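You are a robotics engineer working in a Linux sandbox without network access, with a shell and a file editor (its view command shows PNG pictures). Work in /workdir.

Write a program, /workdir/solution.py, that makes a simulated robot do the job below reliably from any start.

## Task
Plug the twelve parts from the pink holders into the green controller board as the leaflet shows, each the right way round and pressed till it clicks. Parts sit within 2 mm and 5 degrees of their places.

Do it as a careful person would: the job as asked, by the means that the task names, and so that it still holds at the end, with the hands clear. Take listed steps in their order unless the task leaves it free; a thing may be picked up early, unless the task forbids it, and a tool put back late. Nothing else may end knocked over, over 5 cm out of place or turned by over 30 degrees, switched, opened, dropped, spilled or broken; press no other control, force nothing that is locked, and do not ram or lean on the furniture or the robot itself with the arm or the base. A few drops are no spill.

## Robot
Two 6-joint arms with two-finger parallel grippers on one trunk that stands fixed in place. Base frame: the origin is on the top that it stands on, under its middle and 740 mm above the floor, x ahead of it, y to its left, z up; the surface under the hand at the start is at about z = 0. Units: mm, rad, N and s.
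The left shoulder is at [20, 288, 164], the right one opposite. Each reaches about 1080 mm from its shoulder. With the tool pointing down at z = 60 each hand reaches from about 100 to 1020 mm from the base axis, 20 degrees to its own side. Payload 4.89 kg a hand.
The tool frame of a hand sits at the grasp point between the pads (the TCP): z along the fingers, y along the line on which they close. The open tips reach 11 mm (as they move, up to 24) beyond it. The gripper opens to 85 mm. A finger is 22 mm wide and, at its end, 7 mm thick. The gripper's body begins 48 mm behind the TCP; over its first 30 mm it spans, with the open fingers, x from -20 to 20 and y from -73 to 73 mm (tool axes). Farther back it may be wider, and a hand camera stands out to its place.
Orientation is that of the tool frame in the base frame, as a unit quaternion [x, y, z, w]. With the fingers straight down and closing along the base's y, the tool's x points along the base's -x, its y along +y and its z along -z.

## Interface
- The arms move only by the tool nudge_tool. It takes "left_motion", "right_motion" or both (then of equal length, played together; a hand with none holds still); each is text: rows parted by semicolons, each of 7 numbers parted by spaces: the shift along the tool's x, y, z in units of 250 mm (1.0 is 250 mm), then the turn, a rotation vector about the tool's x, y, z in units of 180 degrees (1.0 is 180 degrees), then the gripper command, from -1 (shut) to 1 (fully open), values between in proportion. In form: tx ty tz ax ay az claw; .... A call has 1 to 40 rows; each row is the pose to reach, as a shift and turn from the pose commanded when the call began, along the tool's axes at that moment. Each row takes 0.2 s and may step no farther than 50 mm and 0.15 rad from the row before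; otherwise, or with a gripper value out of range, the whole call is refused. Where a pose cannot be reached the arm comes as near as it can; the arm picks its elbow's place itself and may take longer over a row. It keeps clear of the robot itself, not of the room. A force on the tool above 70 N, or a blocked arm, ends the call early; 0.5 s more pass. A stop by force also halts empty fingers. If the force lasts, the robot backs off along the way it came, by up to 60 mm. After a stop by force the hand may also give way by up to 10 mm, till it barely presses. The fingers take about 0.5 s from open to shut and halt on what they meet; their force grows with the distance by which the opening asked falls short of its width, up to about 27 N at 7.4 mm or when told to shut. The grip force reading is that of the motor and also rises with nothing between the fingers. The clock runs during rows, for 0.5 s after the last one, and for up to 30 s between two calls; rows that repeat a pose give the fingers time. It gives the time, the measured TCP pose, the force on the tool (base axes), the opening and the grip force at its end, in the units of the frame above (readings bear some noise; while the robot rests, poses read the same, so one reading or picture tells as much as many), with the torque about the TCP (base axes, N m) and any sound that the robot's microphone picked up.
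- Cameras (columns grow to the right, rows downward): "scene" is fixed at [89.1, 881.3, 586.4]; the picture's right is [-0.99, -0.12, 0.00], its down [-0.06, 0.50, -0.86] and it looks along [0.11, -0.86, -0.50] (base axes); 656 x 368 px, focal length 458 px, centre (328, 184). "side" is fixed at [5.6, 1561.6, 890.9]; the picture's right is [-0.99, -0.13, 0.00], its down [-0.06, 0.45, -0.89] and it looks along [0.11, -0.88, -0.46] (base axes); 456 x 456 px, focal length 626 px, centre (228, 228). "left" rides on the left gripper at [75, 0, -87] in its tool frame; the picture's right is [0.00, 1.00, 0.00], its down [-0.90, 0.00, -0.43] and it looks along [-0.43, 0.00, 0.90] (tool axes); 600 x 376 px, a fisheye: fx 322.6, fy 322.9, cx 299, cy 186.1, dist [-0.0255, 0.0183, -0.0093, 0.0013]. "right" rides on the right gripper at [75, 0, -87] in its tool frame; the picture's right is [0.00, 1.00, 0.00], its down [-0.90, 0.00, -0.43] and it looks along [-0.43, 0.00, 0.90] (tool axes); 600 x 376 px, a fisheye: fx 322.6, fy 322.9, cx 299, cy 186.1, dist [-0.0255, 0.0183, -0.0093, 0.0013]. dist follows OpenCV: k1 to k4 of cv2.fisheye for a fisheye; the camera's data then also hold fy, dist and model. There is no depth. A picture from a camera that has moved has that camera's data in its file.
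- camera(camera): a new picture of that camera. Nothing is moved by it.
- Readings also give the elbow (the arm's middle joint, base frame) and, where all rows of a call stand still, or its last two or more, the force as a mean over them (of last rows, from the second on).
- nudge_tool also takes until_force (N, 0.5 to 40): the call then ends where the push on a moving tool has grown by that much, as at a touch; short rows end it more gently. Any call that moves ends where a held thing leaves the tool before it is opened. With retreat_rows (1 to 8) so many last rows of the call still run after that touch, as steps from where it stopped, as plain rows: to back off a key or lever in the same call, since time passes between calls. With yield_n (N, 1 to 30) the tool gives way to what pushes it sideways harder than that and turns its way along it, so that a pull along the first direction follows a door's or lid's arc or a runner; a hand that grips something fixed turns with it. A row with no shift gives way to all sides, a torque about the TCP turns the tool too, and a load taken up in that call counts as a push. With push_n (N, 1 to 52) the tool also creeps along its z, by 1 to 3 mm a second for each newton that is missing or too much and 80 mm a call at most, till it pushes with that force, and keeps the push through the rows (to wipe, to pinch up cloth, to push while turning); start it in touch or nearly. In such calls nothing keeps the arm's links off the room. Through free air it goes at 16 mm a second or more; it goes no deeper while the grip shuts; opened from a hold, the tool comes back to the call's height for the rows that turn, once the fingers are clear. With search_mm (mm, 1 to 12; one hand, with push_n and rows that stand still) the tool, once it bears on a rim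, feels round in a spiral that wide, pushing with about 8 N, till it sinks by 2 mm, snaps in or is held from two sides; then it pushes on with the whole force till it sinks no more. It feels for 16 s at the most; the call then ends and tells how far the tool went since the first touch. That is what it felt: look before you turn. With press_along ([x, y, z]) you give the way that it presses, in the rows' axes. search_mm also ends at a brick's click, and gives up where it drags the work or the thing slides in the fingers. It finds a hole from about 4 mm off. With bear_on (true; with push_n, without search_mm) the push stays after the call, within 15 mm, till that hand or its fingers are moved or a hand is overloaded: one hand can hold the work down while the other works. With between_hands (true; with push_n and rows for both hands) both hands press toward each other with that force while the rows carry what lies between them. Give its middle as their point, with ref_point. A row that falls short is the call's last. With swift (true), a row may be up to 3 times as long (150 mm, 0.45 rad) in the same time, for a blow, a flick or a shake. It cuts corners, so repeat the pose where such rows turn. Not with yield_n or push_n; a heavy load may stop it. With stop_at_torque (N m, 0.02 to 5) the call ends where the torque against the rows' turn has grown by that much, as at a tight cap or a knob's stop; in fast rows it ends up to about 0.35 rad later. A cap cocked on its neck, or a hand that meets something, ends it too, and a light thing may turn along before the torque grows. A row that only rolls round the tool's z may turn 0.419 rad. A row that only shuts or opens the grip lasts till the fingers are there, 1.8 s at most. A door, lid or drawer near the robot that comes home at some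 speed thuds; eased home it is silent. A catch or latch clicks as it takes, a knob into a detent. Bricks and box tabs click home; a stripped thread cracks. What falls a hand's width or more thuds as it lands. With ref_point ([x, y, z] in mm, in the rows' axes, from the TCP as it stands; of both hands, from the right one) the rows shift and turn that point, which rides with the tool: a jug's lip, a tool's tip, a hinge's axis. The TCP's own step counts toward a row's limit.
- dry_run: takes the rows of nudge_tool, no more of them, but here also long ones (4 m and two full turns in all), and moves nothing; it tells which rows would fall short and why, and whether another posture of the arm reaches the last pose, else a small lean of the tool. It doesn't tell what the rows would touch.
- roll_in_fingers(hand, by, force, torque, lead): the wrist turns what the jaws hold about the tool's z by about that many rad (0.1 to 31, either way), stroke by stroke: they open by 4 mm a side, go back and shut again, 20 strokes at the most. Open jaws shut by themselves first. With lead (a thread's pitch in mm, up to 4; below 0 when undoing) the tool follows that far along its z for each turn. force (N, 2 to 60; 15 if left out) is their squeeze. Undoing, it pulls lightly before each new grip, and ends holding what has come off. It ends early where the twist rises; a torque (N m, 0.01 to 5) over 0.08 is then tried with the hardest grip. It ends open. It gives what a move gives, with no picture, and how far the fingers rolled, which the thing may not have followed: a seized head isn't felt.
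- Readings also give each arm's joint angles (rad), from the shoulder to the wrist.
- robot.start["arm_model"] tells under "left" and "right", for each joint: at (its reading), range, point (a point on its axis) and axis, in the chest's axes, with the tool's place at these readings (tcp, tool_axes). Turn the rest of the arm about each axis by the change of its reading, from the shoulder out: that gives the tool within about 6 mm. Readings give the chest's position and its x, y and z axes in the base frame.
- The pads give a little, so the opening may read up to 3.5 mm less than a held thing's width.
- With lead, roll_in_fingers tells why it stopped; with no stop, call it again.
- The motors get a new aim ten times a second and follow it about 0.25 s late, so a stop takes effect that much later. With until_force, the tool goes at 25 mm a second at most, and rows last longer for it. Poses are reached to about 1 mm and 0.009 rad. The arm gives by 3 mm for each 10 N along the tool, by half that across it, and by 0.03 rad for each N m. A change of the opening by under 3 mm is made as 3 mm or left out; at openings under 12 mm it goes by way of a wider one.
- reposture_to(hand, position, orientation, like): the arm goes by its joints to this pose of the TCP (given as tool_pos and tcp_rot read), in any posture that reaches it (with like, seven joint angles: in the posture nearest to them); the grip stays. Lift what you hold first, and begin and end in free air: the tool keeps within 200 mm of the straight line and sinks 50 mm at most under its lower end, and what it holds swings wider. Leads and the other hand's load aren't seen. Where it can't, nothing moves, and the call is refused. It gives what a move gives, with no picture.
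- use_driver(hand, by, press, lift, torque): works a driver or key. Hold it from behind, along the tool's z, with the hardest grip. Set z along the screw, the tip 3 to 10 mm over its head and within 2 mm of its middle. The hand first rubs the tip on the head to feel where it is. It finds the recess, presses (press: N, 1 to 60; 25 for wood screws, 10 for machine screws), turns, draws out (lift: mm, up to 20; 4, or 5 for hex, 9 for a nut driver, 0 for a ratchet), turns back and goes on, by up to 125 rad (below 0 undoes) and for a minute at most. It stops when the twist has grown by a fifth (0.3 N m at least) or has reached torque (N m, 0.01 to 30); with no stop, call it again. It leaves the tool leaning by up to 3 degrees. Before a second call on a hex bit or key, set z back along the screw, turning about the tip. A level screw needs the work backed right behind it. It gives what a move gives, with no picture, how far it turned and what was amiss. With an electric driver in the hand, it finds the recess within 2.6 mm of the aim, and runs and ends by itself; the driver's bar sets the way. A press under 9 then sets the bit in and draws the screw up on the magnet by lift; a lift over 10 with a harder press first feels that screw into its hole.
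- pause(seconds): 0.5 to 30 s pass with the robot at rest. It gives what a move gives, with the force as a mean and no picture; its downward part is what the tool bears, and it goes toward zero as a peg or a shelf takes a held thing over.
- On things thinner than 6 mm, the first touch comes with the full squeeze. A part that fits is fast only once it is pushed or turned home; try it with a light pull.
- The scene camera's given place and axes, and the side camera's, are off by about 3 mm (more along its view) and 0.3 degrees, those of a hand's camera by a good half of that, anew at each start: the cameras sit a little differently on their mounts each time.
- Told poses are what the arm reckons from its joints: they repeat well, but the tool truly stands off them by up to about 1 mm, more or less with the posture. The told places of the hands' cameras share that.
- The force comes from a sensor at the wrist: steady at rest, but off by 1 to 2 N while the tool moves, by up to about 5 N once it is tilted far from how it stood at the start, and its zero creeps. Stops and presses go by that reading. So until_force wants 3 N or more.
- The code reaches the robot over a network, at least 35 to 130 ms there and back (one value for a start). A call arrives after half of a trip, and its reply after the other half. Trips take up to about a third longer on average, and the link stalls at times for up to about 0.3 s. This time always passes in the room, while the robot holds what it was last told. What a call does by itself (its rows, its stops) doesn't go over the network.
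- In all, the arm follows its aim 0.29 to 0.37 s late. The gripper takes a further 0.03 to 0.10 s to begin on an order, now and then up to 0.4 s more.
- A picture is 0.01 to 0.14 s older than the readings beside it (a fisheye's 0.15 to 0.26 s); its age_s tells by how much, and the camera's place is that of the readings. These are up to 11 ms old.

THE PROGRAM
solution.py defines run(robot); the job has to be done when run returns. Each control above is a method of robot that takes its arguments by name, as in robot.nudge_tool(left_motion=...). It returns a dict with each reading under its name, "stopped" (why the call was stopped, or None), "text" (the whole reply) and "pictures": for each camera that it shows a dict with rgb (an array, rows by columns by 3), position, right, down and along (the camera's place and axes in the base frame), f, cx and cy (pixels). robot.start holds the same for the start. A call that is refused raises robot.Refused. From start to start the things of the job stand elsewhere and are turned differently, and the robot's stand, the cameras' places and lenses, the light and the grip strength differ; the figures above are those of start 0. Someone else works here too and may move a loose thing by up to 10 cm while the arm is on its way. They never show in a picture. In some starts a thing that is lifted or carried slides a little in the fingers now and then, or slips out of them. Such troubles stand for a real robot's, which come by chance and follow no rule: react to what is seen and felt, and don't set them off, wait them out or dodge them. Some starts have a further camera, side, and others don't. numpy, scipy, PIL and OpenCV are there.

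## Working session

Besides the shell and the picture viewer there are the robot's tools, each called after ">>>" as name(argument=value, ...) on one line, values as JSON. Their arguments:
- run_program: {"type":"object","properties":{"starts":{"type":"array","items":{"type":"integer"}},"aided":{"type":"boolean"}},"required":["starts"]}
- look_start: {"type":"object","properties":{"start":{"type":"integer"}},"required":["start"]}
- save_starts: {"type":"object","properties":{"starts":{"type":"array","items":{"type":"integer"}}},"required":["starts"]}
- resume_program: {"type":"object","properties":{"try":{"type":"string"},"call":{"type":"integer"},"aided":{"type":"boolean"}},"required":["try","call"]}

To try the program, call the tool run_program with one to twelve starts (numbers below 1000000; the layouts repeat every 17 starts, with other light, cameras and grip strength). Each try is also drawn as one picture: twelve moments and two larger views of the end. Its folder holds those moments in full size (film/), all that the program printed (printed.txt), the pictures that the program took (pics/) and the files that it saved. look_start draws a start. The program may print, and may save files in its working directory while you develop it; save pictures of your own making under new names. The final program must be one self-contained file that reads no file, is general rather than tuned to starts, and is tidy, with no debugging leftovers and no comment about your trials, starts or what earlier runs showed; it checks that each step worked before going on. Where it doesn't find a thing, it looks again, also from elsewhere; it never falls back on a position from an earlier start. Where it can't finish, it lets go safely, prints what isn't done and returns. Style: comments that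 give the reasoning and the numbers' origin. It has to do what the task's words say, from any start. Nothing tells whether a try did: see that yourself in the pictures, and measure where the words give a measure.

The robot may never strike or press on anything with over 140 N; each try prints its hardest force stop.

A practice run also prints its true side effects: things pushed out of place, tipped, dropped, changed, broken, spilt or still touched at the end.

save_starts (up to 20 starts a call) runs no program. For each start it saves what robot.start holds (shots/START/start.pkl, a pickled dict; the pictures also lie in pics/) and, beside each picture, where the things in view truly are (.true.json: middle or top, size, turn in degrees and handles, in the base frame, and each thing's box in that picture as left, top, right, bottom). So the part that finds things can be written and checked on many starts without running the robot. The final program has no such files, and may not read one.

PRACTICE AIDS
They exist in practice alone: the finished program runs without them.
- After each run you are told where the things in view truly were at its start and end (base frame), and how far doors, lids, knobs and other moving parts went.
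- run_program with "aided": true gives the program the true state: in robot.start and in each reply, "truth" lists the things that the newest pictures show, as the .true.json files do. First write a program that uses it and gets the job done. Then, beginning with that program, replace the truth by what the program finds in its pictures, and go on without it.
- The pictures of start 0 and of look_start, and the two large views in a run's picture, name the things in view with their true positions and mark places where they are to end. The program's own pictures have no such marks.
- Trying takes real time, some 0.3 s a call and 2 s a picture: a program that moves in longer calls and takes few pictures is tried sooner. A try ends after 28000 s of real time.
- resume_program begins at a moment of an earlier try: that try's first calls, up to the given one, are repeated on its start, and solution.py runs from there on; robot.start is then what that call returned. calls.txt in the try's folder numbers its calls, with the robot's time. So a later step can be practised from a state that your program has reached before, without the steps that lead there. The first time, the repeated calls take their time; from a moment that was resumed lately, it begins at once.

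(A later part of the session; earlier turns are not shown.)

```bash
cd /workdir; cat src/f_parts.py
```

```text
# ---------------------------------------------------------------- the parts' shapes, and finding their poses

# What a face may be painted with. For the first three the pictures are asked; metal mirrors anything.
BODY, DARK, LIGHT, METAL = range(4)
PLUG_LENGTH = 6.5
SHADE_BLUR = 2.0      # changes of brightness that are slower than this (mm) are shade or glare, not print
# Directions to look from, evenly spread, about 6 degrees apart.
SIGHTS = np.array([(np.sqrt(1 - z * z) * np.cos(a), np.sqrt(1 - z * z) * np.sin(a), z)
                   for z, a in zip(np.linspace(-0.999, 0.999, 1200), np.arange(1200) * 2.39996)], np.float32)


def lettering(prints):
    """A part's top at 8 pixels per mm: 1 where it is lighter than its ground, -1 where darker.

    prints: (text, or None for a patch; x, y, width, height, shade).
    """
    image = np.zeros((400, 400), np.float32)
    for text, x, y, width, height, shade in prints:
        ink = np.full((1, 1), 255, np.uint8)
        if text:
            ink = cv2.putText(np.zeros((80, 500), np.uint8), text, (20, 60), cv2.FONT_HERSHEY_SIMPLEX, 2, 255, 8)
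            left, top, columns, rows = cv2.boundingRect(ink)
            ink = ink[top:top + rows, left:left + columns]
        ink = cv2.resize(ink[::-1], (round(8 * width), round(8 * height)), interpolation=cv2.INTER_AREA) / 255
        column, row = round(200 + 8 * x - 4 * width), round(200 + 8 * y - 4 * height)
        ground = image[row:row + ink.shape[0], column:column + ink.shape[1]]
        ground += ink * (shade - ground)
    return cv2.GaussianBlur(image, (0, 0), 3.5) - cv2.GaussianBlur(image, (0, 0), 8 * SHADE_BLUR)


class Shape:
    """A part as upright prisms (outline, bottom, top, paint), the first of which is the body that is gripped.

    The origin is under its foot, and its axes are the board's once it is plugged in.
    """

    def __init__(self, colour, blocks, prints=(), underside=(), turns=1):
        self.colour, self.blocks = np.array(colour), blocks
        self.turns = turns      # in how many ways round it fits its socket
        outline, self.bottom, self.top, _ = blocks[0]
        self.is_round = len(outline) > 4
        self.half = np.abs(outline).max(0)
        self.corners = [np.r_[at_height(outline, low), at_height(outline, high)] for outline, low, high, _ in blocks]
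        self.hull = np.concatenate(self.corners)
        self.height = self.hull[:, 2].max()
        self.middle = UP * self.height / 2
        random = np.random.default_rng(0)
        faces, edges = (random.permutation(np.concatenate(rows)) for rows in zip(*map(self.sampled, blocks)))
        faces = faces[~self.inside(faces[:, :3] + 0.02 * faces[:, 3:6])]
        edges = edges[~self.inside(edges[:, :3] + 0.02 * (edges[:, 3:6] + edges[:, 6:9]))][:600]
        # In random order, so that the first so many are always spread over the whole part.
        self.points, normals, self.paints = faces[:600, :3], faces[:600, 3:6], faces[:600, 6].astype(int)
        self.edge_points, self.tangents = edges[:, :3], edges[:, 9:]
        on_top = (faces[:, 5] > 0.5) & (faces[:, 2] > self.top - 0.01)
        printed = faces[on_top | (faces[:, 5] < -0.5) & bool(underside)][:1200]
        self.print_points = printed[:, :3]
        self.pattern = np.where(printed[:, 5] > 0, *(sample(lettering(marks), 8 * printed[:, :2] + 199.5)
                                                     for marks in (prints, underside)))
        # For each direction to look from: how much of each point shows.
        self.face_weights = np.float16((SIGHTS @ normals.T).clip(0) * self.unhidden(self.points + 0.02 * normals))
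        self.print_weights = np.float16((SIGHTS @ printed[:, 3:6].T - 0.2).clip(0)
                                        * self.unhidden(self.print_points + 0.02 * printed[:, 3:6]))
        one, two = SIGHTS @ edges[:, 3:6].T > 0, SIGHTS @ edges[:, 6:9].T > 0
        sharp = (edges[:, 3:6] * edges[:, 6:9]).sum(1) < 0.8
        self.edge_weights = (np.where(one != two, 1, 0.6 * (one & sharp)) * np.sqrt(1.001 - (SIGHTS @ self.tangents.T) ** 2)
                             * self.unhidden(self.edge_points + 0.02 * (edges[:, 3:6] + edges[:, 6:9])))
        self.edge_weights = np.float16(self.edge_weights / self.edge_weights.mean())
        # Points that are seen just beside the part.
        self.halo = (self.edge_points + 1.7 * (edges[:, 3:6] + edges[:, 6:9]))[:250]
        self.halo_weights = self.unhidden(self.halo, -np.inf)

    @staticmethod
    def sampled(block):
        """Rows for the faces (point, normal, paint) and for the edges (point, both faces' normals, tangent)."""
        outline, low, high, paint = block
        sides = at_height(outward(outline), 0)
        grid = np.mgrid[-20:20:0.7, -20:20:0.7].reshape(2, -1).T
        grid = grid[(grid @ sides[:, :2].T < (outline * sides[:, :2]).sum(1)).all(1)]
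        faces = [(*point, z, 0, 0, sign, paint) for point in grid for z, sign in ((low, -1), (high, 1))]
        edges = []
        for start, end, normal, before in zip(outline, np.roll(outline, -1, 0), sides, np.roll(sides, 1, 0)):
            if high - low > 0.4:
                faces += [(*point, z, *normal, paint) for point in spread(start, end, 0.7)
                          for z in spread(np.array([low]), np.array([high]), 0.7)[:, 0]]
                edges += [(*start, z, *normal, *before, *UP) for z in spread(np.array([low]), np.array([high]), 1.4)[:, 0]]
            edges += [(*point, z, *normal, 0, 0, sign, *unit(end - start), 0) for point in spread(start, end, 1.4)
                      for z, sign in ((high, 1), (low, -1)) if high - low > 0.9 or (sign > 0) == (high > 0)]
        return np.array(faces, np.float32), np.array(edges, np.float32)

    def planes(self):
        for outline, low, high, _ in self.blocks:
            sides = outward(outline)
            yield (np.r_[at_height(sides, 0), [UP, -UP]].astype(np.float32),
                   np.r_[(outline * sides).sum(1), high, -low].astype(np.float32))

    def inside(self, points):
        return np.any([(points @ normals.T < levels).all(1) for normals, levels in self.planes()], 0)

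    def unhidden(self, points, start=0.0):
        """For each sight and point: whether the ray from the point misses all prisms."""
        free = np.ones((len(SIGHTS), len(points)), bool)
        for normals, levels in self.planes():
            enter, leave = np.full(free.shape, start, np.float32), np.full(free.shape, np.inf, np.float32)
            for normal, level in zip(normals, levels):
                rate = SIGHTS @ normal + 1e-9
                meet = np.outer(1 / rate, level - points.astype(np.float32) @ normal)
                enter[rate < 0] = np.maximum(enter[rate < 0], meet[rate < 0])
                leave[rate > 0] = np.minimum(leave[rate > 0], meet[rate > 0])
            free &= enter >= leave
        return free


def make_shapes():
    """Sizes, prints and colours (as in log_colours) as measured in pictures."""
    def plug(kind, paint=DARK):
        return PLUGS[kind], 0, PLUG_LENGTH, paint

    def module(kind, width, depth, top=16):
        return [(rectangle(width, depth), PLUG_LENGTH, top, BODY), plug(kind)]

    def pads(width, depth):
        return [(None, x, 0, 1.4, depth - 4, 0.4) for x in (2 - width / 2, width / 2 - 2)]

    return {
        'radio': Shape((0.07, -0.12, 4.8), module('radio', 20, 32) + [(rectangle(13, 17, 0, -3), 16, 19, METAL)],
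                       [('RF', 0, -3, 8.3, 4.6, -1)] + [(None, x, 11, 0.8, 6, -0.6) for x in (-3.5, -1.4, 0.7, 2.8, 4.9)]),
        'cpu': Shape((-0.4, 0.58, 4.0), module('cpu', 34, 30) + [
            (rectangle(16, 16, -2, 2), 16, 16.7, METAL), (rectangle(14, 14, -2, 2), 16.7, 17, DARK),
            (rectangle(4.4, 9.4, 10.5, 4), 16, 18, METAL)],
                     pads(34, 30) + [('CPU', 0, -10.5, 16.5, 5.8, 1), (None, -2, 2, 16, 16, 0.7),
                                     (None, -2, 2, 14, 14, -0.4), (None, 10.5, 4, 4.4, 9.4, 0.7)]),
        'display': Shape((0.12, -0.15, 3.4), module('display', 38, 26) + [(rectangle(31, 17.5, 0, 1), 16, 20, BODY)],
                         pads(38, 26) + [('88:88', 0, 1.1, 25.6, 7.3, 1)]),
        'buzzer': Shape((0.12, -0.15, 3.5), [(circle(24), PLUG_LENGTH, 20.5, BODY), plug('buzzer', BODY)],
                        [('+', 0, 7, 5, 5, 1), (None, 0, 0, 4, 4, -0.4)]),
        'tilt': Shape((0.6, 0.8, 3.9), module('tilt', 22, 22) + [(rectangle(6, 6, 0, 3), 16, 16.7, DARK)],
                      pads(22, 22) + [('TILT', 0, -7.5, 11.7, 4.3, 1), (None, 0, 3, 6, 6, -0.3)]),
        'knob': Shape((0.05, -0.03, 4.4), [(circle(21.8), 0, 17, BODY), (circle(6.6, count=9, flat=2), -0.1, 0, DARK)],
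                      [(None, 0, 5.7, 2, 9.5, 1)], [(None, 0, 0.4, 5.5, 5, -1)]),
        'motor': Shape((1.3, -0.3, 3.9), module('motor', 22, 28) + [(rectangle(13.4, 14.2, 0, 3), 16, 24, METAL)],
                       pads(22, 28) + [('MOTOR', 0, -9.8, 14.6, 3.2, 1), (None, 0, 3, 13, 14, 0.7)]),
        'fuse': Shape((0.28, -2.1, 4.0), [(rectangle(28.8, 9), 7, 26.5, BODY)]
                      + [(rectangle(7, 1.9, x), 0, 7, METAL) for x in (-8, 8)], turns=2),
        'relay': Shape((0.8, -1.1, 4.1), module('relay', 29, 17, 28.5),
                       [('RELAY', 0, 3.1, 18.7, 4.3, -1), ('12V 10A', 0, -3.3, 22, 4.3, -1)]),
        'terminal': Shape((-0.7, -0.75, 4.0), [(rectangle(24, 15), PLUG_LENGTH, 21.5, BODY), plug('terminal', BODY)]
                          + [(circle(5, x, 1, 8), 21.5, 21.8, METAL) for x in (-5.3, 5.3)]
                          + [(rectangle(5.6, 0.1, x, -7.55), 9.5, 15.5, DARK) for x in (-5.3, 5.3)],
                          [(None, x, 1, 4.2, 4.2, 1) for x in (-5.3, 5.3)])}


SHAPES = make_shapes()


def likeness(colours, paint):
    """From -1 to 1: how well the colours go with a paint's."""
    hue, strength = colours[..., :2], length(paint[:2])
    if strength > 0.4:
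        # Glare and deep shade both wash a hue out, but keep its direction; it counts while it outdoes the wood's.
        along = hue @ paint[:2] / strength
        aside = length(hue - along[..., None] * paint[:2] / strength)
        weakest = 0.28 + max(WOOD[:2] @ paint[:2] / strength, 0)
        misfit = np.maximum(aside / (0.1 + 0.22 * along.clip(0)), (strength - along).clip(0) / (strength - weakest))
        if paint[1] < 0 and paint[0] < 0:      # the board is green too, but bluer at the same brightness
            misfit = np.maximum(misfit, 1 + 4 * (hue[..., 1] + np.minimum(0.43 * (5.6 - colours[..., 2]), 0.63)))
    else:
        # Greys take on some of the wood's hue in its light, the more the darker they are.
        wood = hue @ WOOD[:2] / (WOOD[:2] @ WOOD[:2])
        aside = length(hue - wood.clip(-0.2, 1)[..., None] * WOOD[:2])
        brighter = colours[..., 2] - paint[2]
        misfit = np.maximum(aside / 0.16, (wood + 0.7 * brighter).clip(0) / 1.15 if paint[2] < 4 else
                            np.maximum(wood.clip(0) / 0.68, -brighter / 1.0))
    return np.tanh(4 * (1 - misfit)).astype(np.float32)


class Window:
    """The piece of a view round a point, straightened, with what the search asks of it laid out as maps."""

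    def __init__(self, view, shape, centre, half=45.0):
        self.shape, self.eye = shape, view.eye
        distance = length(centre - self.eye)
        self.native = view.focal[0] / distance      # pixels per mm
        self.scale = min(1.6 * self.native, 4.0)
        self.size = int(2 * half * self.scale)
        along = unit(centre - self.eye)
        right = unit(np.cross(view.pose[:3, 1], along))
        self.axes = np.array([right, np.cross(along, right), along])
        lens = np.diag([self.scale * distance] * 2 + [1]) + np.outer((self.size / 2, self.size / 2, 0), UP)
        self.projection = lens @ np.c_[self.axes, -self.axes @ self.eye]
        steps = (np.arange(self.size) + 0.5 - self.size / 2) / self.scale
        pixels = view.project(centre + steps[None, :, None] * self.axes[0] + steps[:, None, None] * self.axes[1])
        self.clear = view.shows(pixels).astype(np.float32)
        self.clear[[0, -1]] = self.clear[:, [0, -1]] = 0
        colours = sample(view.colours, pixels)
        self.paint = np.array([likeness(colours, shape.colour), likeness(colours, np.array([0.12, -0.15, 3.4])),
                               likeness(colours, np.array([0.07, -0.12, 4.8])), np.zeros_like(self.clear)])
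        self.paint[DARK] = np.maximum(self.paint[DARK], self.paint[BODY] - 1.2) * 0.7
        coloured = self.paint[BODY].clip(0) * (length(shape.colour[:2]) > 0.4)
        self.paint[METAL] = 0.5 * (self.paint[LIGHT].clip(0) - coloured) - 0.1
        self.paint *= self.clear
        self.shade = colours[..., 2] - cv2.GaussianBlur(colours[..., 2], (0, 0), SHADE_BLUR * self.scale)
        # Edges, as their strength times their doubled direction. Soft changes are shadow or glare and are taken
        # off; a faint edge counts nearly as much as a strong one, unless the strong one is right beside it.
        pixel = self.scale / self.native
        logs = cv2.GaussianBlur(np.log(sample(view.smooth, pixels) + 12), (0, 0), 0.3 * pixel)
        logs -= cv2.GaussianBlur(logs, (0, 0), 2.5 * pixel)
        doubled = ((cv2.Sobel(logs, -1, 1, 0) + 1j * cv2.Sobel(logs, -1, 0, 1)) ** 2).sum(-1) * (pixel / 8) ** 2
        self.edges = -doubled / (cv2.dilate(np.abs(doubled), disc(2.5 * pixel)) + 0.02 ** 2) * self.clear
        self.blurred = {}

    def maps(self, blur):
        """Paints, edges and shade, blurred by so many mm."""
        def soften(image):
            return cv2.GaussianBlur(image, (0, 0), blur * self.scale).ravel()

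        if blur not in self.blurred:
            self.blurred[blur] = (np.concatenate([soften(layer) for layer in self.paint]),
                                  (soften(self.edges.real) + 1j * soften(self.edges.imag))
                                  * np.float32(np.hypot(1, 1.2 * blur * self.native)), soften(self.shade))
        return self.blurred[blur]

    def scores(self, poses, blur, count):
        """For each pose of the part: how well colours, edges and prints agree, judged by `count` points each."""
        shape = self.shape
        paints, edges, shade = self.maps(blur)
        onto = (self.projection @ poses).astype(np.float32)
        towards = ((self.eye - place(poses, shape.middle[None])) @ poses[:, :3, :3])[:, 0]
        sight = (towards.astype(np.float32) @ SIGHTS.T).argmax(1)

        def cells(points):
            u, v, w = (onto[..., :3] @ points.T + onto[..., 3:]).swapaxes(0, 1)
            column, row = ((value / w).astype(np.int32).clip(0, self.size - 1) for value in (u, v))
            return row * self.size + column

        weights = shape.face_weights[sight, :count].astype(np.float32)
        colour = (weights * paints[cells(shape.points[:count]) + shape.paints[:count] * self.size ** 2]).mean(1) * 4
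        weights = shape.halo_weights[sight, :count]
        halo = (weights * paints[cells(shape.halo[:count])].clip(0)).sum(1) / (weights.sum(1) + 1)
        x, y = ((self.axes[:2] @ poses[:, :3, :3]).astype(np.float32) @ shape.tangents[:count].T).swapaxes(0, 1)
        found = edges[cells(shape.edge_points[:count])]
        along = (found.real * (x * x - y * y) + found.imag * 2 * x * y) / (x * x + y * y + 0.01)
        outline = (shape.edge_weights[sight, :count] * along).mean(1)
        prints = np.zeros(len(poses))
        if blur < 1 and shape.pattern.any():
            where = cells(shape.print_points[:2 * count])
            weights = shape.print_weights[sight, :2 * count] * self.clear.ravel()[where]
            share = weights.mean(1, keepdims=True) + 1e-6
            seen, wanted = (values - (weights * values).mean(1, keepdims=True) / share
                            for values in (shade[where], shape.pattern[:2 * count]))
            spreads = (weights * (seen ** 2 + 0.04 ** 2)).mean(1) * (weights * (wanted ** 2 + 0.05 ** 2)).mean(1)
            prints = ((weights * seen * wanted).mean(1) / np.sqrt(spreads + 1e-9) - 0.12) * np.sqrt(share[:, 0])
        return np.stack([colour, halo, outline, prints], -1)


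def stepped(poses, middle, steps):
    """The poses turned about their point `middle` by steps[..., 3:] and shifted by steps[..., :3], in base axes."""
    rotations = Rotation.from_rotvec(steps[..., 3:].reshape(-1, 3)).as_matrix().reshape(steps.shape[:-1] + (3, 3))
    rotations = rotations @ poses[..., :3, :3]
    return pose(rotations, place(poses, middle[None])[..., 0, :] + steps[..., :3] - rotations @ middle)


CUBE_TURNS = Rotation.create_group('O').as_matrix()
LEVEL = np.diag([1.0, 1, 0, 0, 0, 1])      # the freedom of a part that stands on something level


class Search:
    """Looks for the pose of a part that explains several views best."""
    # Each stage: blur (mm), points, first and last size of the steps tried (mm), rounds.
    ROUGH, CLOSE, FINE = (2.0, 100, 3.0, 1.2, 5), (0.8, 250, 1.3, 0.5, 6), (0.2, 600, 0.5, 0.08, 12)

    def __init__(self, shape, views, centre, prior=lambda poses: 0):
        self.shape, self.prior = shape, prior
        self.windows = [Window(view, shape, centre) for view in views]
        self.random = np.random.default_rng(0)

    def terms(self, poses, stage=FINE):
        return np.mean([np.concatenate([window.scores(some, *stage[:2]) for some in batches(poses, 60000 // stage[1])])
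                        for window in self.windows], 0)

    def score(self, poses, stage=FINE):
        return self.terms(poses, stage) @ (0.5, -0.3, 1, 0.6) + self.prior(poses)

    def sharpness(self, where):
        """How well the part's edges and print show at this pose, whatever glare has done to its colour."""
        return self.terms(where[None])[0] @ (0, 0, 1, 0.5)

    def certainty(self, where):
        """Above 0.2 for a part that is there: its edges show, and its colour fills its outline and ends there."""
        colour, halo, _, _ = self.terms(where[None])[0]
        return self.sharpness(where) * np.clip(1.3 * colour + 0.7, 0, 1) * np.clip(1.2 - 1.4 * halo, 0, 1)

    def improve(self, poses, stage, keep=1, freedom=np.eye(6), spin=True):
        """Tries random steps from each pose and follows the better ones; returns the best distinct poses."""
        sizes, middle = np.r_[1, 1, 1, [1.3 / self.shape.half.max()] * 3], self.shape.middle
        for size in np.geomspace(*stage[2:]):
            steps = (self.random.normal(0, size, (len(poses), 10, 6)) * sizes) @ freedom.T
            steps = np.concatenate([steps, -steps], 1)
            scores = self.score(stepped(poses[:, None], middle, steps).reshape(-1, 4, 4), stage)
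            weights = (np.log(5.5) - np.log(1 + (-scores).reshape(len(poses), -1).argsort(1).argsort(1))).clip(0)
            poses = stepped(poses, middle, (weights[..., None] * steps).sum(1) / weights.sum(1)[:, None])
        return self.distinct(poses, stage, keep, spin)

    def distinct(self, poses, stage, keep, spin=True):
        """The best poses that differ; without `spin`, a round part's turn about its axis is no difference."""
        poses = poses[np.argsort(-self.score(poses, stage))]
        marks = place(poses, self.shape.middle + 10 * np.eye(3)[0 if spin or not self.shape.is_round else 2:])
        kept, left = [], np.ones(len(poses), bool)
        while left.any() and len(kept) < keep:
            kept.append(left.argmax())
            left &= length(marks - marks[kept[-1]]).max(1) > 3
        return poses[kept]

    def roughly(self, centre):
        """Poses that fit, the best first, for a part that lies in any way with its middle near the centre."""
        level = (turn('z', np.arange(6) * np.pi / 12)[:, None] @ CUBE_TURNS).reshape(-1, 3, 3)
        poses, middle = np.zeros((0, 4, 4)), self.shape.middle
        for scatter, count in ((5, 30), (1, 80)):      # the first pass only tells where it is
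            rotations = np.r_[level, level, Rotation.random(1200, self.random).as_matrix()]
            tried = pose(rotations, centre - rotations @ middle + self.random.normal(0, scatter, (len(rotations), 3)))
            tried = np.r_[poses, self.distinct(tried, self.ROUGH, count, False)]
            poses = self.improve(tried, self.ROUGH, count // 3, spin=False)
            centre = place(poses[0], middle[None])[0]
        return self.improve(poses, self.CLOSE, 4, spin=False)

    def exactly(self, poses):
        """Turned over or round, a part has much the same outline; so this tries those ways, and then looks closely."""
        body = UP * (self.shape.bottom + self.shape.top) / 2

        def turned(poses, turns):
            return (poses[:, None] @ pose(turns, body - turns @ body)).reshape(-1, 4, 4)

        others = self.distinct(turned(poses, CUBE_TURNS), self.CLOSE, 25, False)
        poses = self.improve(np.r_[poses, others], self.CLOSE, 8, spin=False)
        if self.shape.is_round:      # only the print tells its ends and its spin, and that takes a close look
            spins = turned(self.improve(poses, self.FINE, 3, spin=False), turn('z', np.arange(36) * np.pi / 18))
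            poses = np.r_[self.distinct(spins, self.FINE, 5),
                          self.distinct(turned(spins[:36], turn('x', [np.pi])), self.FINE, 3)]
        return self.improve(poses, self.FINE, 8)

    def settled(self, where):
        """The pose made exactly level and put on the bench or a holder, if it is nearly so and fits as well."""
        face = where[2, :3] * (np.abs(where[2, :3]) > np.cos(rad(9)))
        lowest = place(where, self.shape.hull)[:, 2].min()
        ground = min((0, HOLDER_TOP), key=lambda height: abs(height - lowest))
        if face.any() and abs(lowest - ground) < 3.5:
            level = stepped(where, self.shape.middle, np.r_[0, 0, 0, np.cross(where[:3, :3] @ unit(face), UP)])
            level[2, 3] += ground - place(level, self.shape.hull)[:, 2].min()
            level = self.improve(level[None], self.FINE, 1, LEVEL)[0]
            if self.score(level[None])[0] > 0.8 * self.score(where[None])[0]:
                return level
        return where
```

```bash
cd /workdir; cat src/g_looking.py src/h_finding.py src/i_grips.py
```

```text
# ---------------------------------------------------------------- choosing where to look from

def hidden_by_balls(eyes, points, balls, radii):
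    """For each eye and point: whether one of that eye's balls lies between them."""
    rays = points - eyes[:, None]
    centres = balls - eyes[:, None]
    along = unit(rays) @ centres.swapaxes(1, 2)
    miss = (centres ** 2).sum(-1)[:, None] - along ** 2
    return ((miss < radii ** 2) & (along > 0) & (along < length(rays)[..., None])).any(-1)


def viewpoints(arm, points, distances, tilt, avoid, side):
    """Tool poses from which the arm's camera sees the points, and their costs, the best first.

    Good is: all points in sight, near, about `tilt` off the vertical, a short way for the arm, from the
    direction `side` (if that isn't zero), and from elsewhere and turned otherwise than the views in `avoid`.
    """
    cell, target = arm.cell, points.mean(0)
    # The target stands above the picture's middle, where the open fingers don't cover it.
    yaw, pitch, above, aside, distance = np.array(list(itertools.product(
        rad(np.arange(0, 360, 30)), rad([-30, -15, 0, 15, 30, 45]), rad([9, 21]), rad([-28, 0, 28]), distances))).T
    axes = turn('z', yaw) @ turn('y', pitch) @ DOWN
    rays = (axes @ CAMERA[:3, :3] @ turn('x', above) @ turn('y', aside))[..., 2]
    eyes = target - distance[:, None] * rays
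    tools = pose(axes, eyes - axes @ CAMERA[:3, 3])
    joints = joints_for(arm.side, tools)
    cost = (3 * np.log(distance / min(distances)) + ((np.arccos(-rays[:, 2]) - tilt) / rad(22)) ** 2
            + 0.5 * length(joints - arm.joints) + 0.5 * pitch ** 2 + 12 * rays @ side)
    for view in avoid:
        cost += 4 * np.exp(-(length(rays - unit(target - view.eye)) / 0.5) ** 2)
        cost += 4 * np.exp(-(length(axes[..., 1] - view.pose[:3, 0]) / 1.1) ** 2)
    keep = np.nonzero(arm.own_clearance(joints) > 0)[0]
    keep = keep[np.argsort(cost[keep])][:500]
    fingers = place(tools[keep], hand_points(85))
    keep = keep[(fingers[..., 2] > cell.room.far[FINE.index(fingers)]).all(-1)]
    parks = cell.room_at_parks(arm, joints[keep]) > 10
    keep, parks = keep[parks.any(1)], parks[parks.any(1)]
    if not len(keep):
        return []
    balls = np.concatenate([arm_balls(arm.side, joints[keep])[:, BALL_LINKS < 8],
                            arm_balls(-arm.side, PARKS[parks.argmax(1)]),
                            np.broadcast_to(POLE_BALLS[:, :3], (len(keep), len(POLE_BALLS), 3))], 1)
    radii = np.r_[BALL_RADII[BALL_LINKS < 8], BALL_RADII, POLE_BALLS[:, 3]] + 6
    in_sight = (arm.frame.shows(arm.frame.lens(place(inverse(tools[keep] @ CAMERA), points)))
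                & ~hidden_by_balls(eyes[keep], points, balls, radii))
    cost = cost[keep] + 12 * (1 - in_sight.mean(1)) + 0.7 * ~parks[:, 0]
    return [(cost[i], tools[keep[i]]) for i in np.argsort(cost)[:5] if in_sight[i].mean() > 0.4]


# ---------------------------------------------------------------- finding the parts

SPOTS = Grid(3.0)
COUNTS = {kind: [socket[0] for socket in SOCKETS].count(kind) for kind in SHAPES}


class Part:
    def __init__(self, kind, where, certainty):
        self.kind, self.shape, self.pose, self.certainty = kind, SHAPES[kind], where, certainty
        self.examined = False      # seen from close by, and not touched since
        self.failed = []           # tool poses with which it couldn't be gripped

    @property
    def middle(self):
        return place(self.pose, self.shape.middle[None])[0]


def resting(shape, ground):
    """A prior for Search: a loose part isn't sunk in the bench, doesn't hover, and most often stands upright."""
    def prior(poses):
        points = place(poses, shape.edge_points[:60])
        sunk = -1.5 - points[..., 2].min(-1)
        hovering = (points[..., 2] - ground[FINE.index(points)]).min(-1) - 2
        # The map of the ground may be out of date, so that hovering costs no more than a weak clue is worth.
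        return 0.01 * poses[:, 2, 2] - 0.02 * sunk.clip(0) - 0.02 * hovering.clip(0, 3) - 0.002 * hovering.clip(0)

    return prior


def colour_patches(views, kinds, allowed):
    """For each kind, the middles of the patches of its colour, the likeliest first."""
    points = SPOTS.points(14)
    # What no picture shows counts as of every colour, so that the rim of the unseen doesn't stand out.
    shares, seen = np.full((len(kinds),) + SPOTS.shape, 0.01), np.full(SPOTS.shape, 0.01)
    for view in views:
        steep = unit(view.eye - points)[..., 2]
        near = steep > 0.45
        pixels = view.project(points[near])
        weight = view.shows(pixels) * (400 * steep[near] / length(view.eye - points[near])) ** 4
        colours = sample(view.colours, pixels)
        seen[near] += weight
        for share, kind in zip(shares, kinds):
            share[near] += weight * likeness(colours, SHAPES[kind].colour).clip(0)
    patches = {}
    for share, kind in zip(shares / seen, kinds):
        # A patch of a part's size stands out from what is round it; the board and its plate don't.
        peaks = cv2.GaussianBlur(share, (0, 0), 2) - 0.8 * cv2.GaussianBlur(share, (0, 0), 7)
        found = (peaks == cv2.dilate(peaks, disc(7))) & (peaks > 0.08) & allowed & (seen > 0.05)
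        patches[kind] = points[found][np.argsort(-peaks[found])]
    return patches


def best_views(views, centre, count):
    """The nearest views that show most of a part at the centre."""
    around = centre + box((-12, -12, 0), (12, 12, 8))
    showing = [view for view in views if view.shows(view.project(around)).mean() > 0.7 and unit(view.eye - centre)[2] > 0.4]
    return sorted(showing, key=lambda view: length(view.eye - centre))[:count]


def find_parts(views, wanted, allowed, ground, taken):
    """Up to wanted[kind] parts of each kind, where `allowed` and not at the points taken[kind]."""
    def is_free(kind, point):
        return all(length((point - other)[:2]) > 14 for other in taken[kind] + [part.middle for part in found])

    guesses, found = [], []
    for kind, centres in colour_patches(views, list(wanted), allowed).items():
        for centre in [centre for centre in centres if is_free(kind, centre)][:wanted[kind] + 6]:
            if best_views(views, centre, 1):
                search = Search(SHAPES[kind], best_views(views, centre, 3), centre, resting(SHAPES[kind], ground))
                where = search.improve(search.roughly(centre), search.FINE)[0]
                guesses.append(Part(kind, where, search.certainty(where)))
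    # Greys and blacks look alike, so each place goes to the kind that is surest of it.
    for part in sorted(guesses, key=lambda part: -part.certainty):
        if (part.certainty > 0.1 and is_free(part.kind, part.middle)
                and [other.kind for other in found].count(part.kind) < wanted[part.kind]):
            found.append(part)
    return found


# ---------------------------------------------------------------- choosing grips

PAD_WIDTH, PAD_LENGTH = 22.0, 36.0
HOVER = 45.0      # how far over a grip the hand stops to look, and how far it lifts
# The costs in this section only rank the ways to go on; a plain grip from above costs about 2.
SETTING_DOWN, STANDING_UP = 2.0, 9.0


def headings(shape):
    """The turns about a part's axis at which its body offers two opposite sides."""
    return np.linspace(0, 2 * np.pi, 12 if shape.is_round else 4, endpoint=False)


class Grips:
    """Ways to hold a part by two opposite sides of its body: tool poses in its frame, widths, and costs.

    The lean is the angle between the fingers and the part's axis. Grips of one family differ only in
    where the pads sit.
    """

    def __init__(self, shape):
        rows, centre = [], UP * (shape.bottom + shape.top) / 2
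        leans = rad([-8, 8, -22, 22, *range(-165, 181, 15)])
        for family, (heading, lean) in enumerate(itertools.product(headings(shape), leans)):
            along, half = shape.half if abs(np.cos(heading)) > 0.5 else shape.half[::-1]
            # A round body gives each pad a line to press on; it holds as well as a strip 14 mm wide.
            along, gain = (1.0, 7.0) if shape.is_round else (along, 1.0)
            face = np.stack(np.meshgrid(spread(np.array([-along]), np.array([along]), 1), 0,
                                        spread(np.array([shape.bottom]), np.array([shape.top]), 0.5)),
                            -1).reshape(-1, 3) - centre
            axes = turn('y', lean) @ DOWN
            x, _, z = (face @ axes).T
            for aside in (0, -5, 5, -10, 10):
                between = np.abs(x - aside) < PAD_WIDTH / 2
                for depth in (3.2, 4.5, 6.5, 8, 10.5, 13, 16) if between.any() else ():
                    tip = z[between].min() - 0.25 + depth
                    touched = face[between & (z < tip) & (z > tip - PAD_LENGTH)]
                    area = 0.5 * gain * len(touched)
                    if area > 25 and tip < z.max() + 8:
                        cost = 200 / area + 8 / depth + (touched[:, 0].mean() / 5) ** 2 + abs(aside) / 8
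                        tcp = centre + axes @ (aside, 0, tip - tip_reach(2 * half))
                        rows.append((pose(turn('z', heading)) @ pose(axes, tcp), 2 * half, cost, lean, family))
        self.tools, self.widths, self.costs, self.leans, self.families = map(np.array, zip(*rows))

    def best(self, costs, most):
        """The cheapest grip of each of the cheapest families."""
        order = np.argsort(costs)[:np.isfinite(costs).sum()]
        return order[np.sort(np.unique(self.families[order], return_index=True)[1])][:most]


GRIPS = {kind: Grips(shape) for kind, shape in SHAPES.items()}


def hover_over(tools, height=HOVER):
    """The tool drawn back the steepest way along which the pads keep their planes."""
    closing = tools[..., :3, 1]
    return shifted(tools, height * unit(UP - closing * closing[..., 2:]))


def slant_costs(tools):
    """The more a hand slants, the nearer its body comes to the bench; beyond 66 degrees it lies on it."""
    down, roll = -tools[..., 2, 2], np.abs(tools[..., 2, 1])
    return np.where((down > 0.4) & (roll < 0.6), 3 * (1 - down) + 6 * roll ** 2, np.inf)


def room_costs(room, tools, widths, play):
    """How near fingers that open by `play` a side come to things on the bench; inf where they would touch."""
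    costs = np.zeros(len(tools))
    for width in np.unique(widths):
        for gap, height in ((width + 2 * play, 0), (width, 0), (width + 2 * play, 8), (width + 2 * play, 20)):
            outline = hand_points(gap)
            for some in batches(np.nonzero(np.isfinite(costs) & (widths == width))[0], 500):
                points = place(hover_over(tools[some], height), outline)
                cells = FINE.index(points)
                # Only the fingertips may come as near as a millimetre.
                over = points[..., 2] - np.where(outline[:, 2] < -20, 6, 1)
                worry = (room.wary[cells] + 0.5 - over).max(1).clip(0, 4) * 0.7
                costs[some] = np.where((over > room.near[cells]).all(1), np.maximum(costs[some], worry), np.inf)
    return costs


def arm_costs(arm, tools):
    """What it takes the arm to come down to each of the tool poses; inf where it can't."""
    joints = joints_for(arm.side, np.array([tools, hover_over(tools), shifted(tools, HOVER * UP)]))
    costs = np.full(len(tools), np.inf)
    for some in batches(np.nonzero(np.ptp(joints, axis=0).max(-1) < 0.6)[0], 200):
        clearance = arm.own_clearance(joints[:, some]).min(0)
        some, clearance = some[clearance > 0], clearance[clearance > 0]
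        if len(some):
            rooms = np.min([arm.cell.room_at_parks(arm, angles[some]) for angles in joints[:2]], 0)
            clearance = np.minimum(clearance, rooms.max(1))
            costs[some] = np.where(clearance > 0, 2.5 * np.exp(-clearance.clip(0) / 8), np.inf)
    return costs


class Move:
    """One pick and where it leads: into the socket, or to a better place on the bench."""

    def __init__(self, cost, arm, grips, index, goal, plugs):
        self.cost, self.arm, self.index, self.goal, self.plugs = cost, arm, index, goal, plugs
        self.grip, self.width = grips.tools[index], grips.widths[index]
        self.play = 5.0      # by how much the fingers open round the part, on each side


class Planner:
    """Finds the best way to bring a part to one of its seats, or nearer to that by way of a spot on the bench."""

    def __init__(self, cell, part, seats, spots):
        self.cell, self.part, self.seats, self.spots = cell, part, seats, np.array(spots)
        self.grips = grips = GRIPS[part.kind]
        # Leaning grips push less straight, so they are for what can't be done otherwise.
        self.plugging = np.tile(np.where(np.abs(grips.leans) < rad(46), (grips.leans / rad(11)) ** 2, np.inf), (len(seats), 1))
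        self.by_arm = {arm: np.full(grips.families.max() + 1, np.inf) for arm in cell.arms}
        for seat, costs in zip(seats, self.plugging):
            some = np.isfinite(costs)
            costs[some] += room_costs(cell.room, seat @ grips.tools[some], grips.widths[some], 3.5)
            some = grips.best(costs + grips.costs, 200)
            for arm, families in self.by_arm.items():
                np.minimum.at(families, grips.families[some], arm_costs(arm, seat @ grips.tools[some]))

    def picking_costs(self):
        """For each grip the cost of taking the part with it, and by how much the fingers can open round it."""
        grips, tools = self.grips, self.part.pose @ self.grips.tools
        costs = grips.costs + slant_costs(tools)
        for tool in self.part.failed:
            miss = offset(tool, tools)
            costs += 5 * np.exp(-(length(miss[:, :3]) / 6) ** 2 - (length(miss[:, 3:]) / 0.4) ** 2)
        some, plays = np.isfinite(costs), np.full(len(costs), 5.0)
        wide, narrow = (room_costs(self.cell.room, tools[some], grips.widths[some], play) for play in (5, 2.5))
        costs[some] += np.minimum(wide, narrow + 2)
        plays[some] = np.where(wide <= narrow + 2, 5, 2.5)
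        return costs, plays

    def resting_poses(self, face):
        """The part on the bench at each of the spots, turned by `face` and then every way round."""
        shape = self.part.shape
        rotations = turn('z', np.arange(12) * np.pi / 6) @ face
        poses = pose(rotations, self.spots[:, None] - rotations @ shape.middle).reshape(-1, 4, 4)
        poses[:, 2, 3] -= place(poses, shape.hull)[..., 2].min(1)
        return poses

    def on_bare_bench(self, where, costs):
        """The costs of the grips, with their slant at this pose; inf for those that would touch the bench."""
        tools = where @ self.grips.tools
        costs = costs + slant_costs(tools)
        for width in np.unique(self.grips.widths):
            some = np.isfinite(costs) & (self.grips.widths == width)
            lowest = (tools[some, 2, :3] @ hand_points(width).T).min(1) + tools[some, 2, 3]
            costs[some] += np.where(lowest > 1, 0, np.inf)
        return costs

    def onward_costs(self, poses):
        """What is still to do from each resting pose: a pick that plugs the part in, or that stands it up."""
        grips, least = self.grips, np.full(len(poses), np.inf)
        for arm in self.cell.arms:
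            later = self.plugging.min(0) + self.by_arm[arm][grips.families]
            if poses[0, 2, 2] < 0.5:
                later = np.minimum(later, np.where(np.abs(grips.leans) < rad(46), STANDING_UP, np.inf))
            costs = self.on_bare_bench(poses[0], grips.costs + later)
            for grip in grips.best(costs, 16):
                some = least > costs[grip] + 0.5
                least[some] = np.minimum(least[some], costs[grip] + arm_costs(arm, poses[some] @ grips.tools[grip]))
        return least

    def cheapest(self, best, picks, grips, goals, costs, plugs):
        """Of the moves with these grips, goals and costs so far, the best if it beats `best`; else that."""
        for arm, picking in picks(grips).items():
            totals = costs + picking
            for some in batches(np.argsort(totals), 150):
                some = some[totals[some] < (best.cost if best else np.inf)]
                if not len(some):
                    break
                tools = goals[some] @ self.grips.tools[grips[some]]
                totals[some] += arm_costs(arm, tools)
                if not plugs:
                    totals[some] += room_costs(self.cell.room, tools, self.grips.widths[grips[some]], 5)
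                i = some[totals[some].argmin()]
                if totals[i] < (best.cost if best else np.inf):
                    best = Move(totals[i], arm, self.grips, grips[i], goals[i], plugs)
        return best

    def set_down(self, best, picks, picking):
        shape = self.part.shape
        for face in [np.eye(3), *turn('x', np.pi / 2) @ turn('z', headings(shape))] if len(self.spots) else ():
            poses = self.resting_poses(face)
            # A part that stands on a narrow foot may topple.
            wobble = 8 * face[2, 2] * (np.abs(shape.blocks[1][0][:, 1]).max() < 2)
            costs = self.on_bare_bench(poses[0], picking + SETTING_DOWN + wobble)
            grips = self.grips.best(costs, 30)
            if len(grips) and (not best or costs[grips[0]] + (1 if face[2, 2] > 0.5 else 6) < best.cost):
                costs = np.add.outer(costs[grips], self.onward_costs(poses) + 0.1 * (np.arange(len(poses)) // 12))
                best = self.cheapest(best, picks, np.repeat(grips, len(poses)), np.tile(poses, (len(grips), 1, 1)),
                                     costs.ravel(), False)
        return best

    def next_move(self):
        def picks(grips):
            distinct, back = np.unique(grips, return_inverse=True)
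            return {arm: arm_costs(arm, self.part.pose @ self.grips.tools[distinct])[back] for arm in self.cell.arms}

        best = None
        picking, plays = self.picking_costs()
        for seat, costs in zip(self.seats, self.plugging + picking):
            grips = self.grips.best(costs, 200)
            best = self.cheapest(best, picks, grips, np.tile(seat, (len(grips), 1, 1)), costs[grips], True)
        best = self.set_down(best, picks, picking)
        if best is None:
            raise Trouble(f'no way to grip the {self.part.kind}')
        best.play = plays[best.index]
        return best

    def put_away(self, move):
        """The best way to set down a part that is already held."""
        picking = np.where(np.arange(len(self.grips.costs)) == move.index, 0, np.inf)
        best = self.set_down(None, lambda grips: {move.arm: 0}, picking)
        if best is None:
            raise Trouble(f'no place for the {self.part.kind}')
        return best


def plan_press(cell, part):
    """The arm and the tool pose with which shut fingers touch the middle of the part's top."""
    yaws, leans = np.array(list(itertools.product(rad(np.arange(0, 360, 30)), rad([0, -10, 10, -20, 20, -30, 30])))).T
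    axes = part.pose[:3, :3] @ turn('z', yaws) @ turn('y', leans) @ DOWN
    # Leaning fingers touch with their lower edge.
    edges = np.c_[-PAD_WIDTH / 2 * np.sign(leans), 0 * leans, np.full(len(leans), tip_reach(0))]
    tools = pose(axes, place(part.pose, part.shape.height * UP[None]) - (axes @ edges[..., None])[..., 0])
    costs = (leans / rad(11)) ** 2 + room_costs(cell.room, tools, np.zeros(len(tools)), 0)
    costs = np.array([costs + arm_costs(arm, tools) + 0.01 * length(offset(arm.tool, tools) * (0.1, 0.1, 0.1, 9, 9, 9))
                      for arm in cell.arms])
    if not np.isfinite(costs.min()):
        raise Trouble(f'no way to press the {part.kind}')
    arm, best = np.unravel_index(costs.argmin(), costs.shape)
    return cell.arms[arm], tools[best]
```

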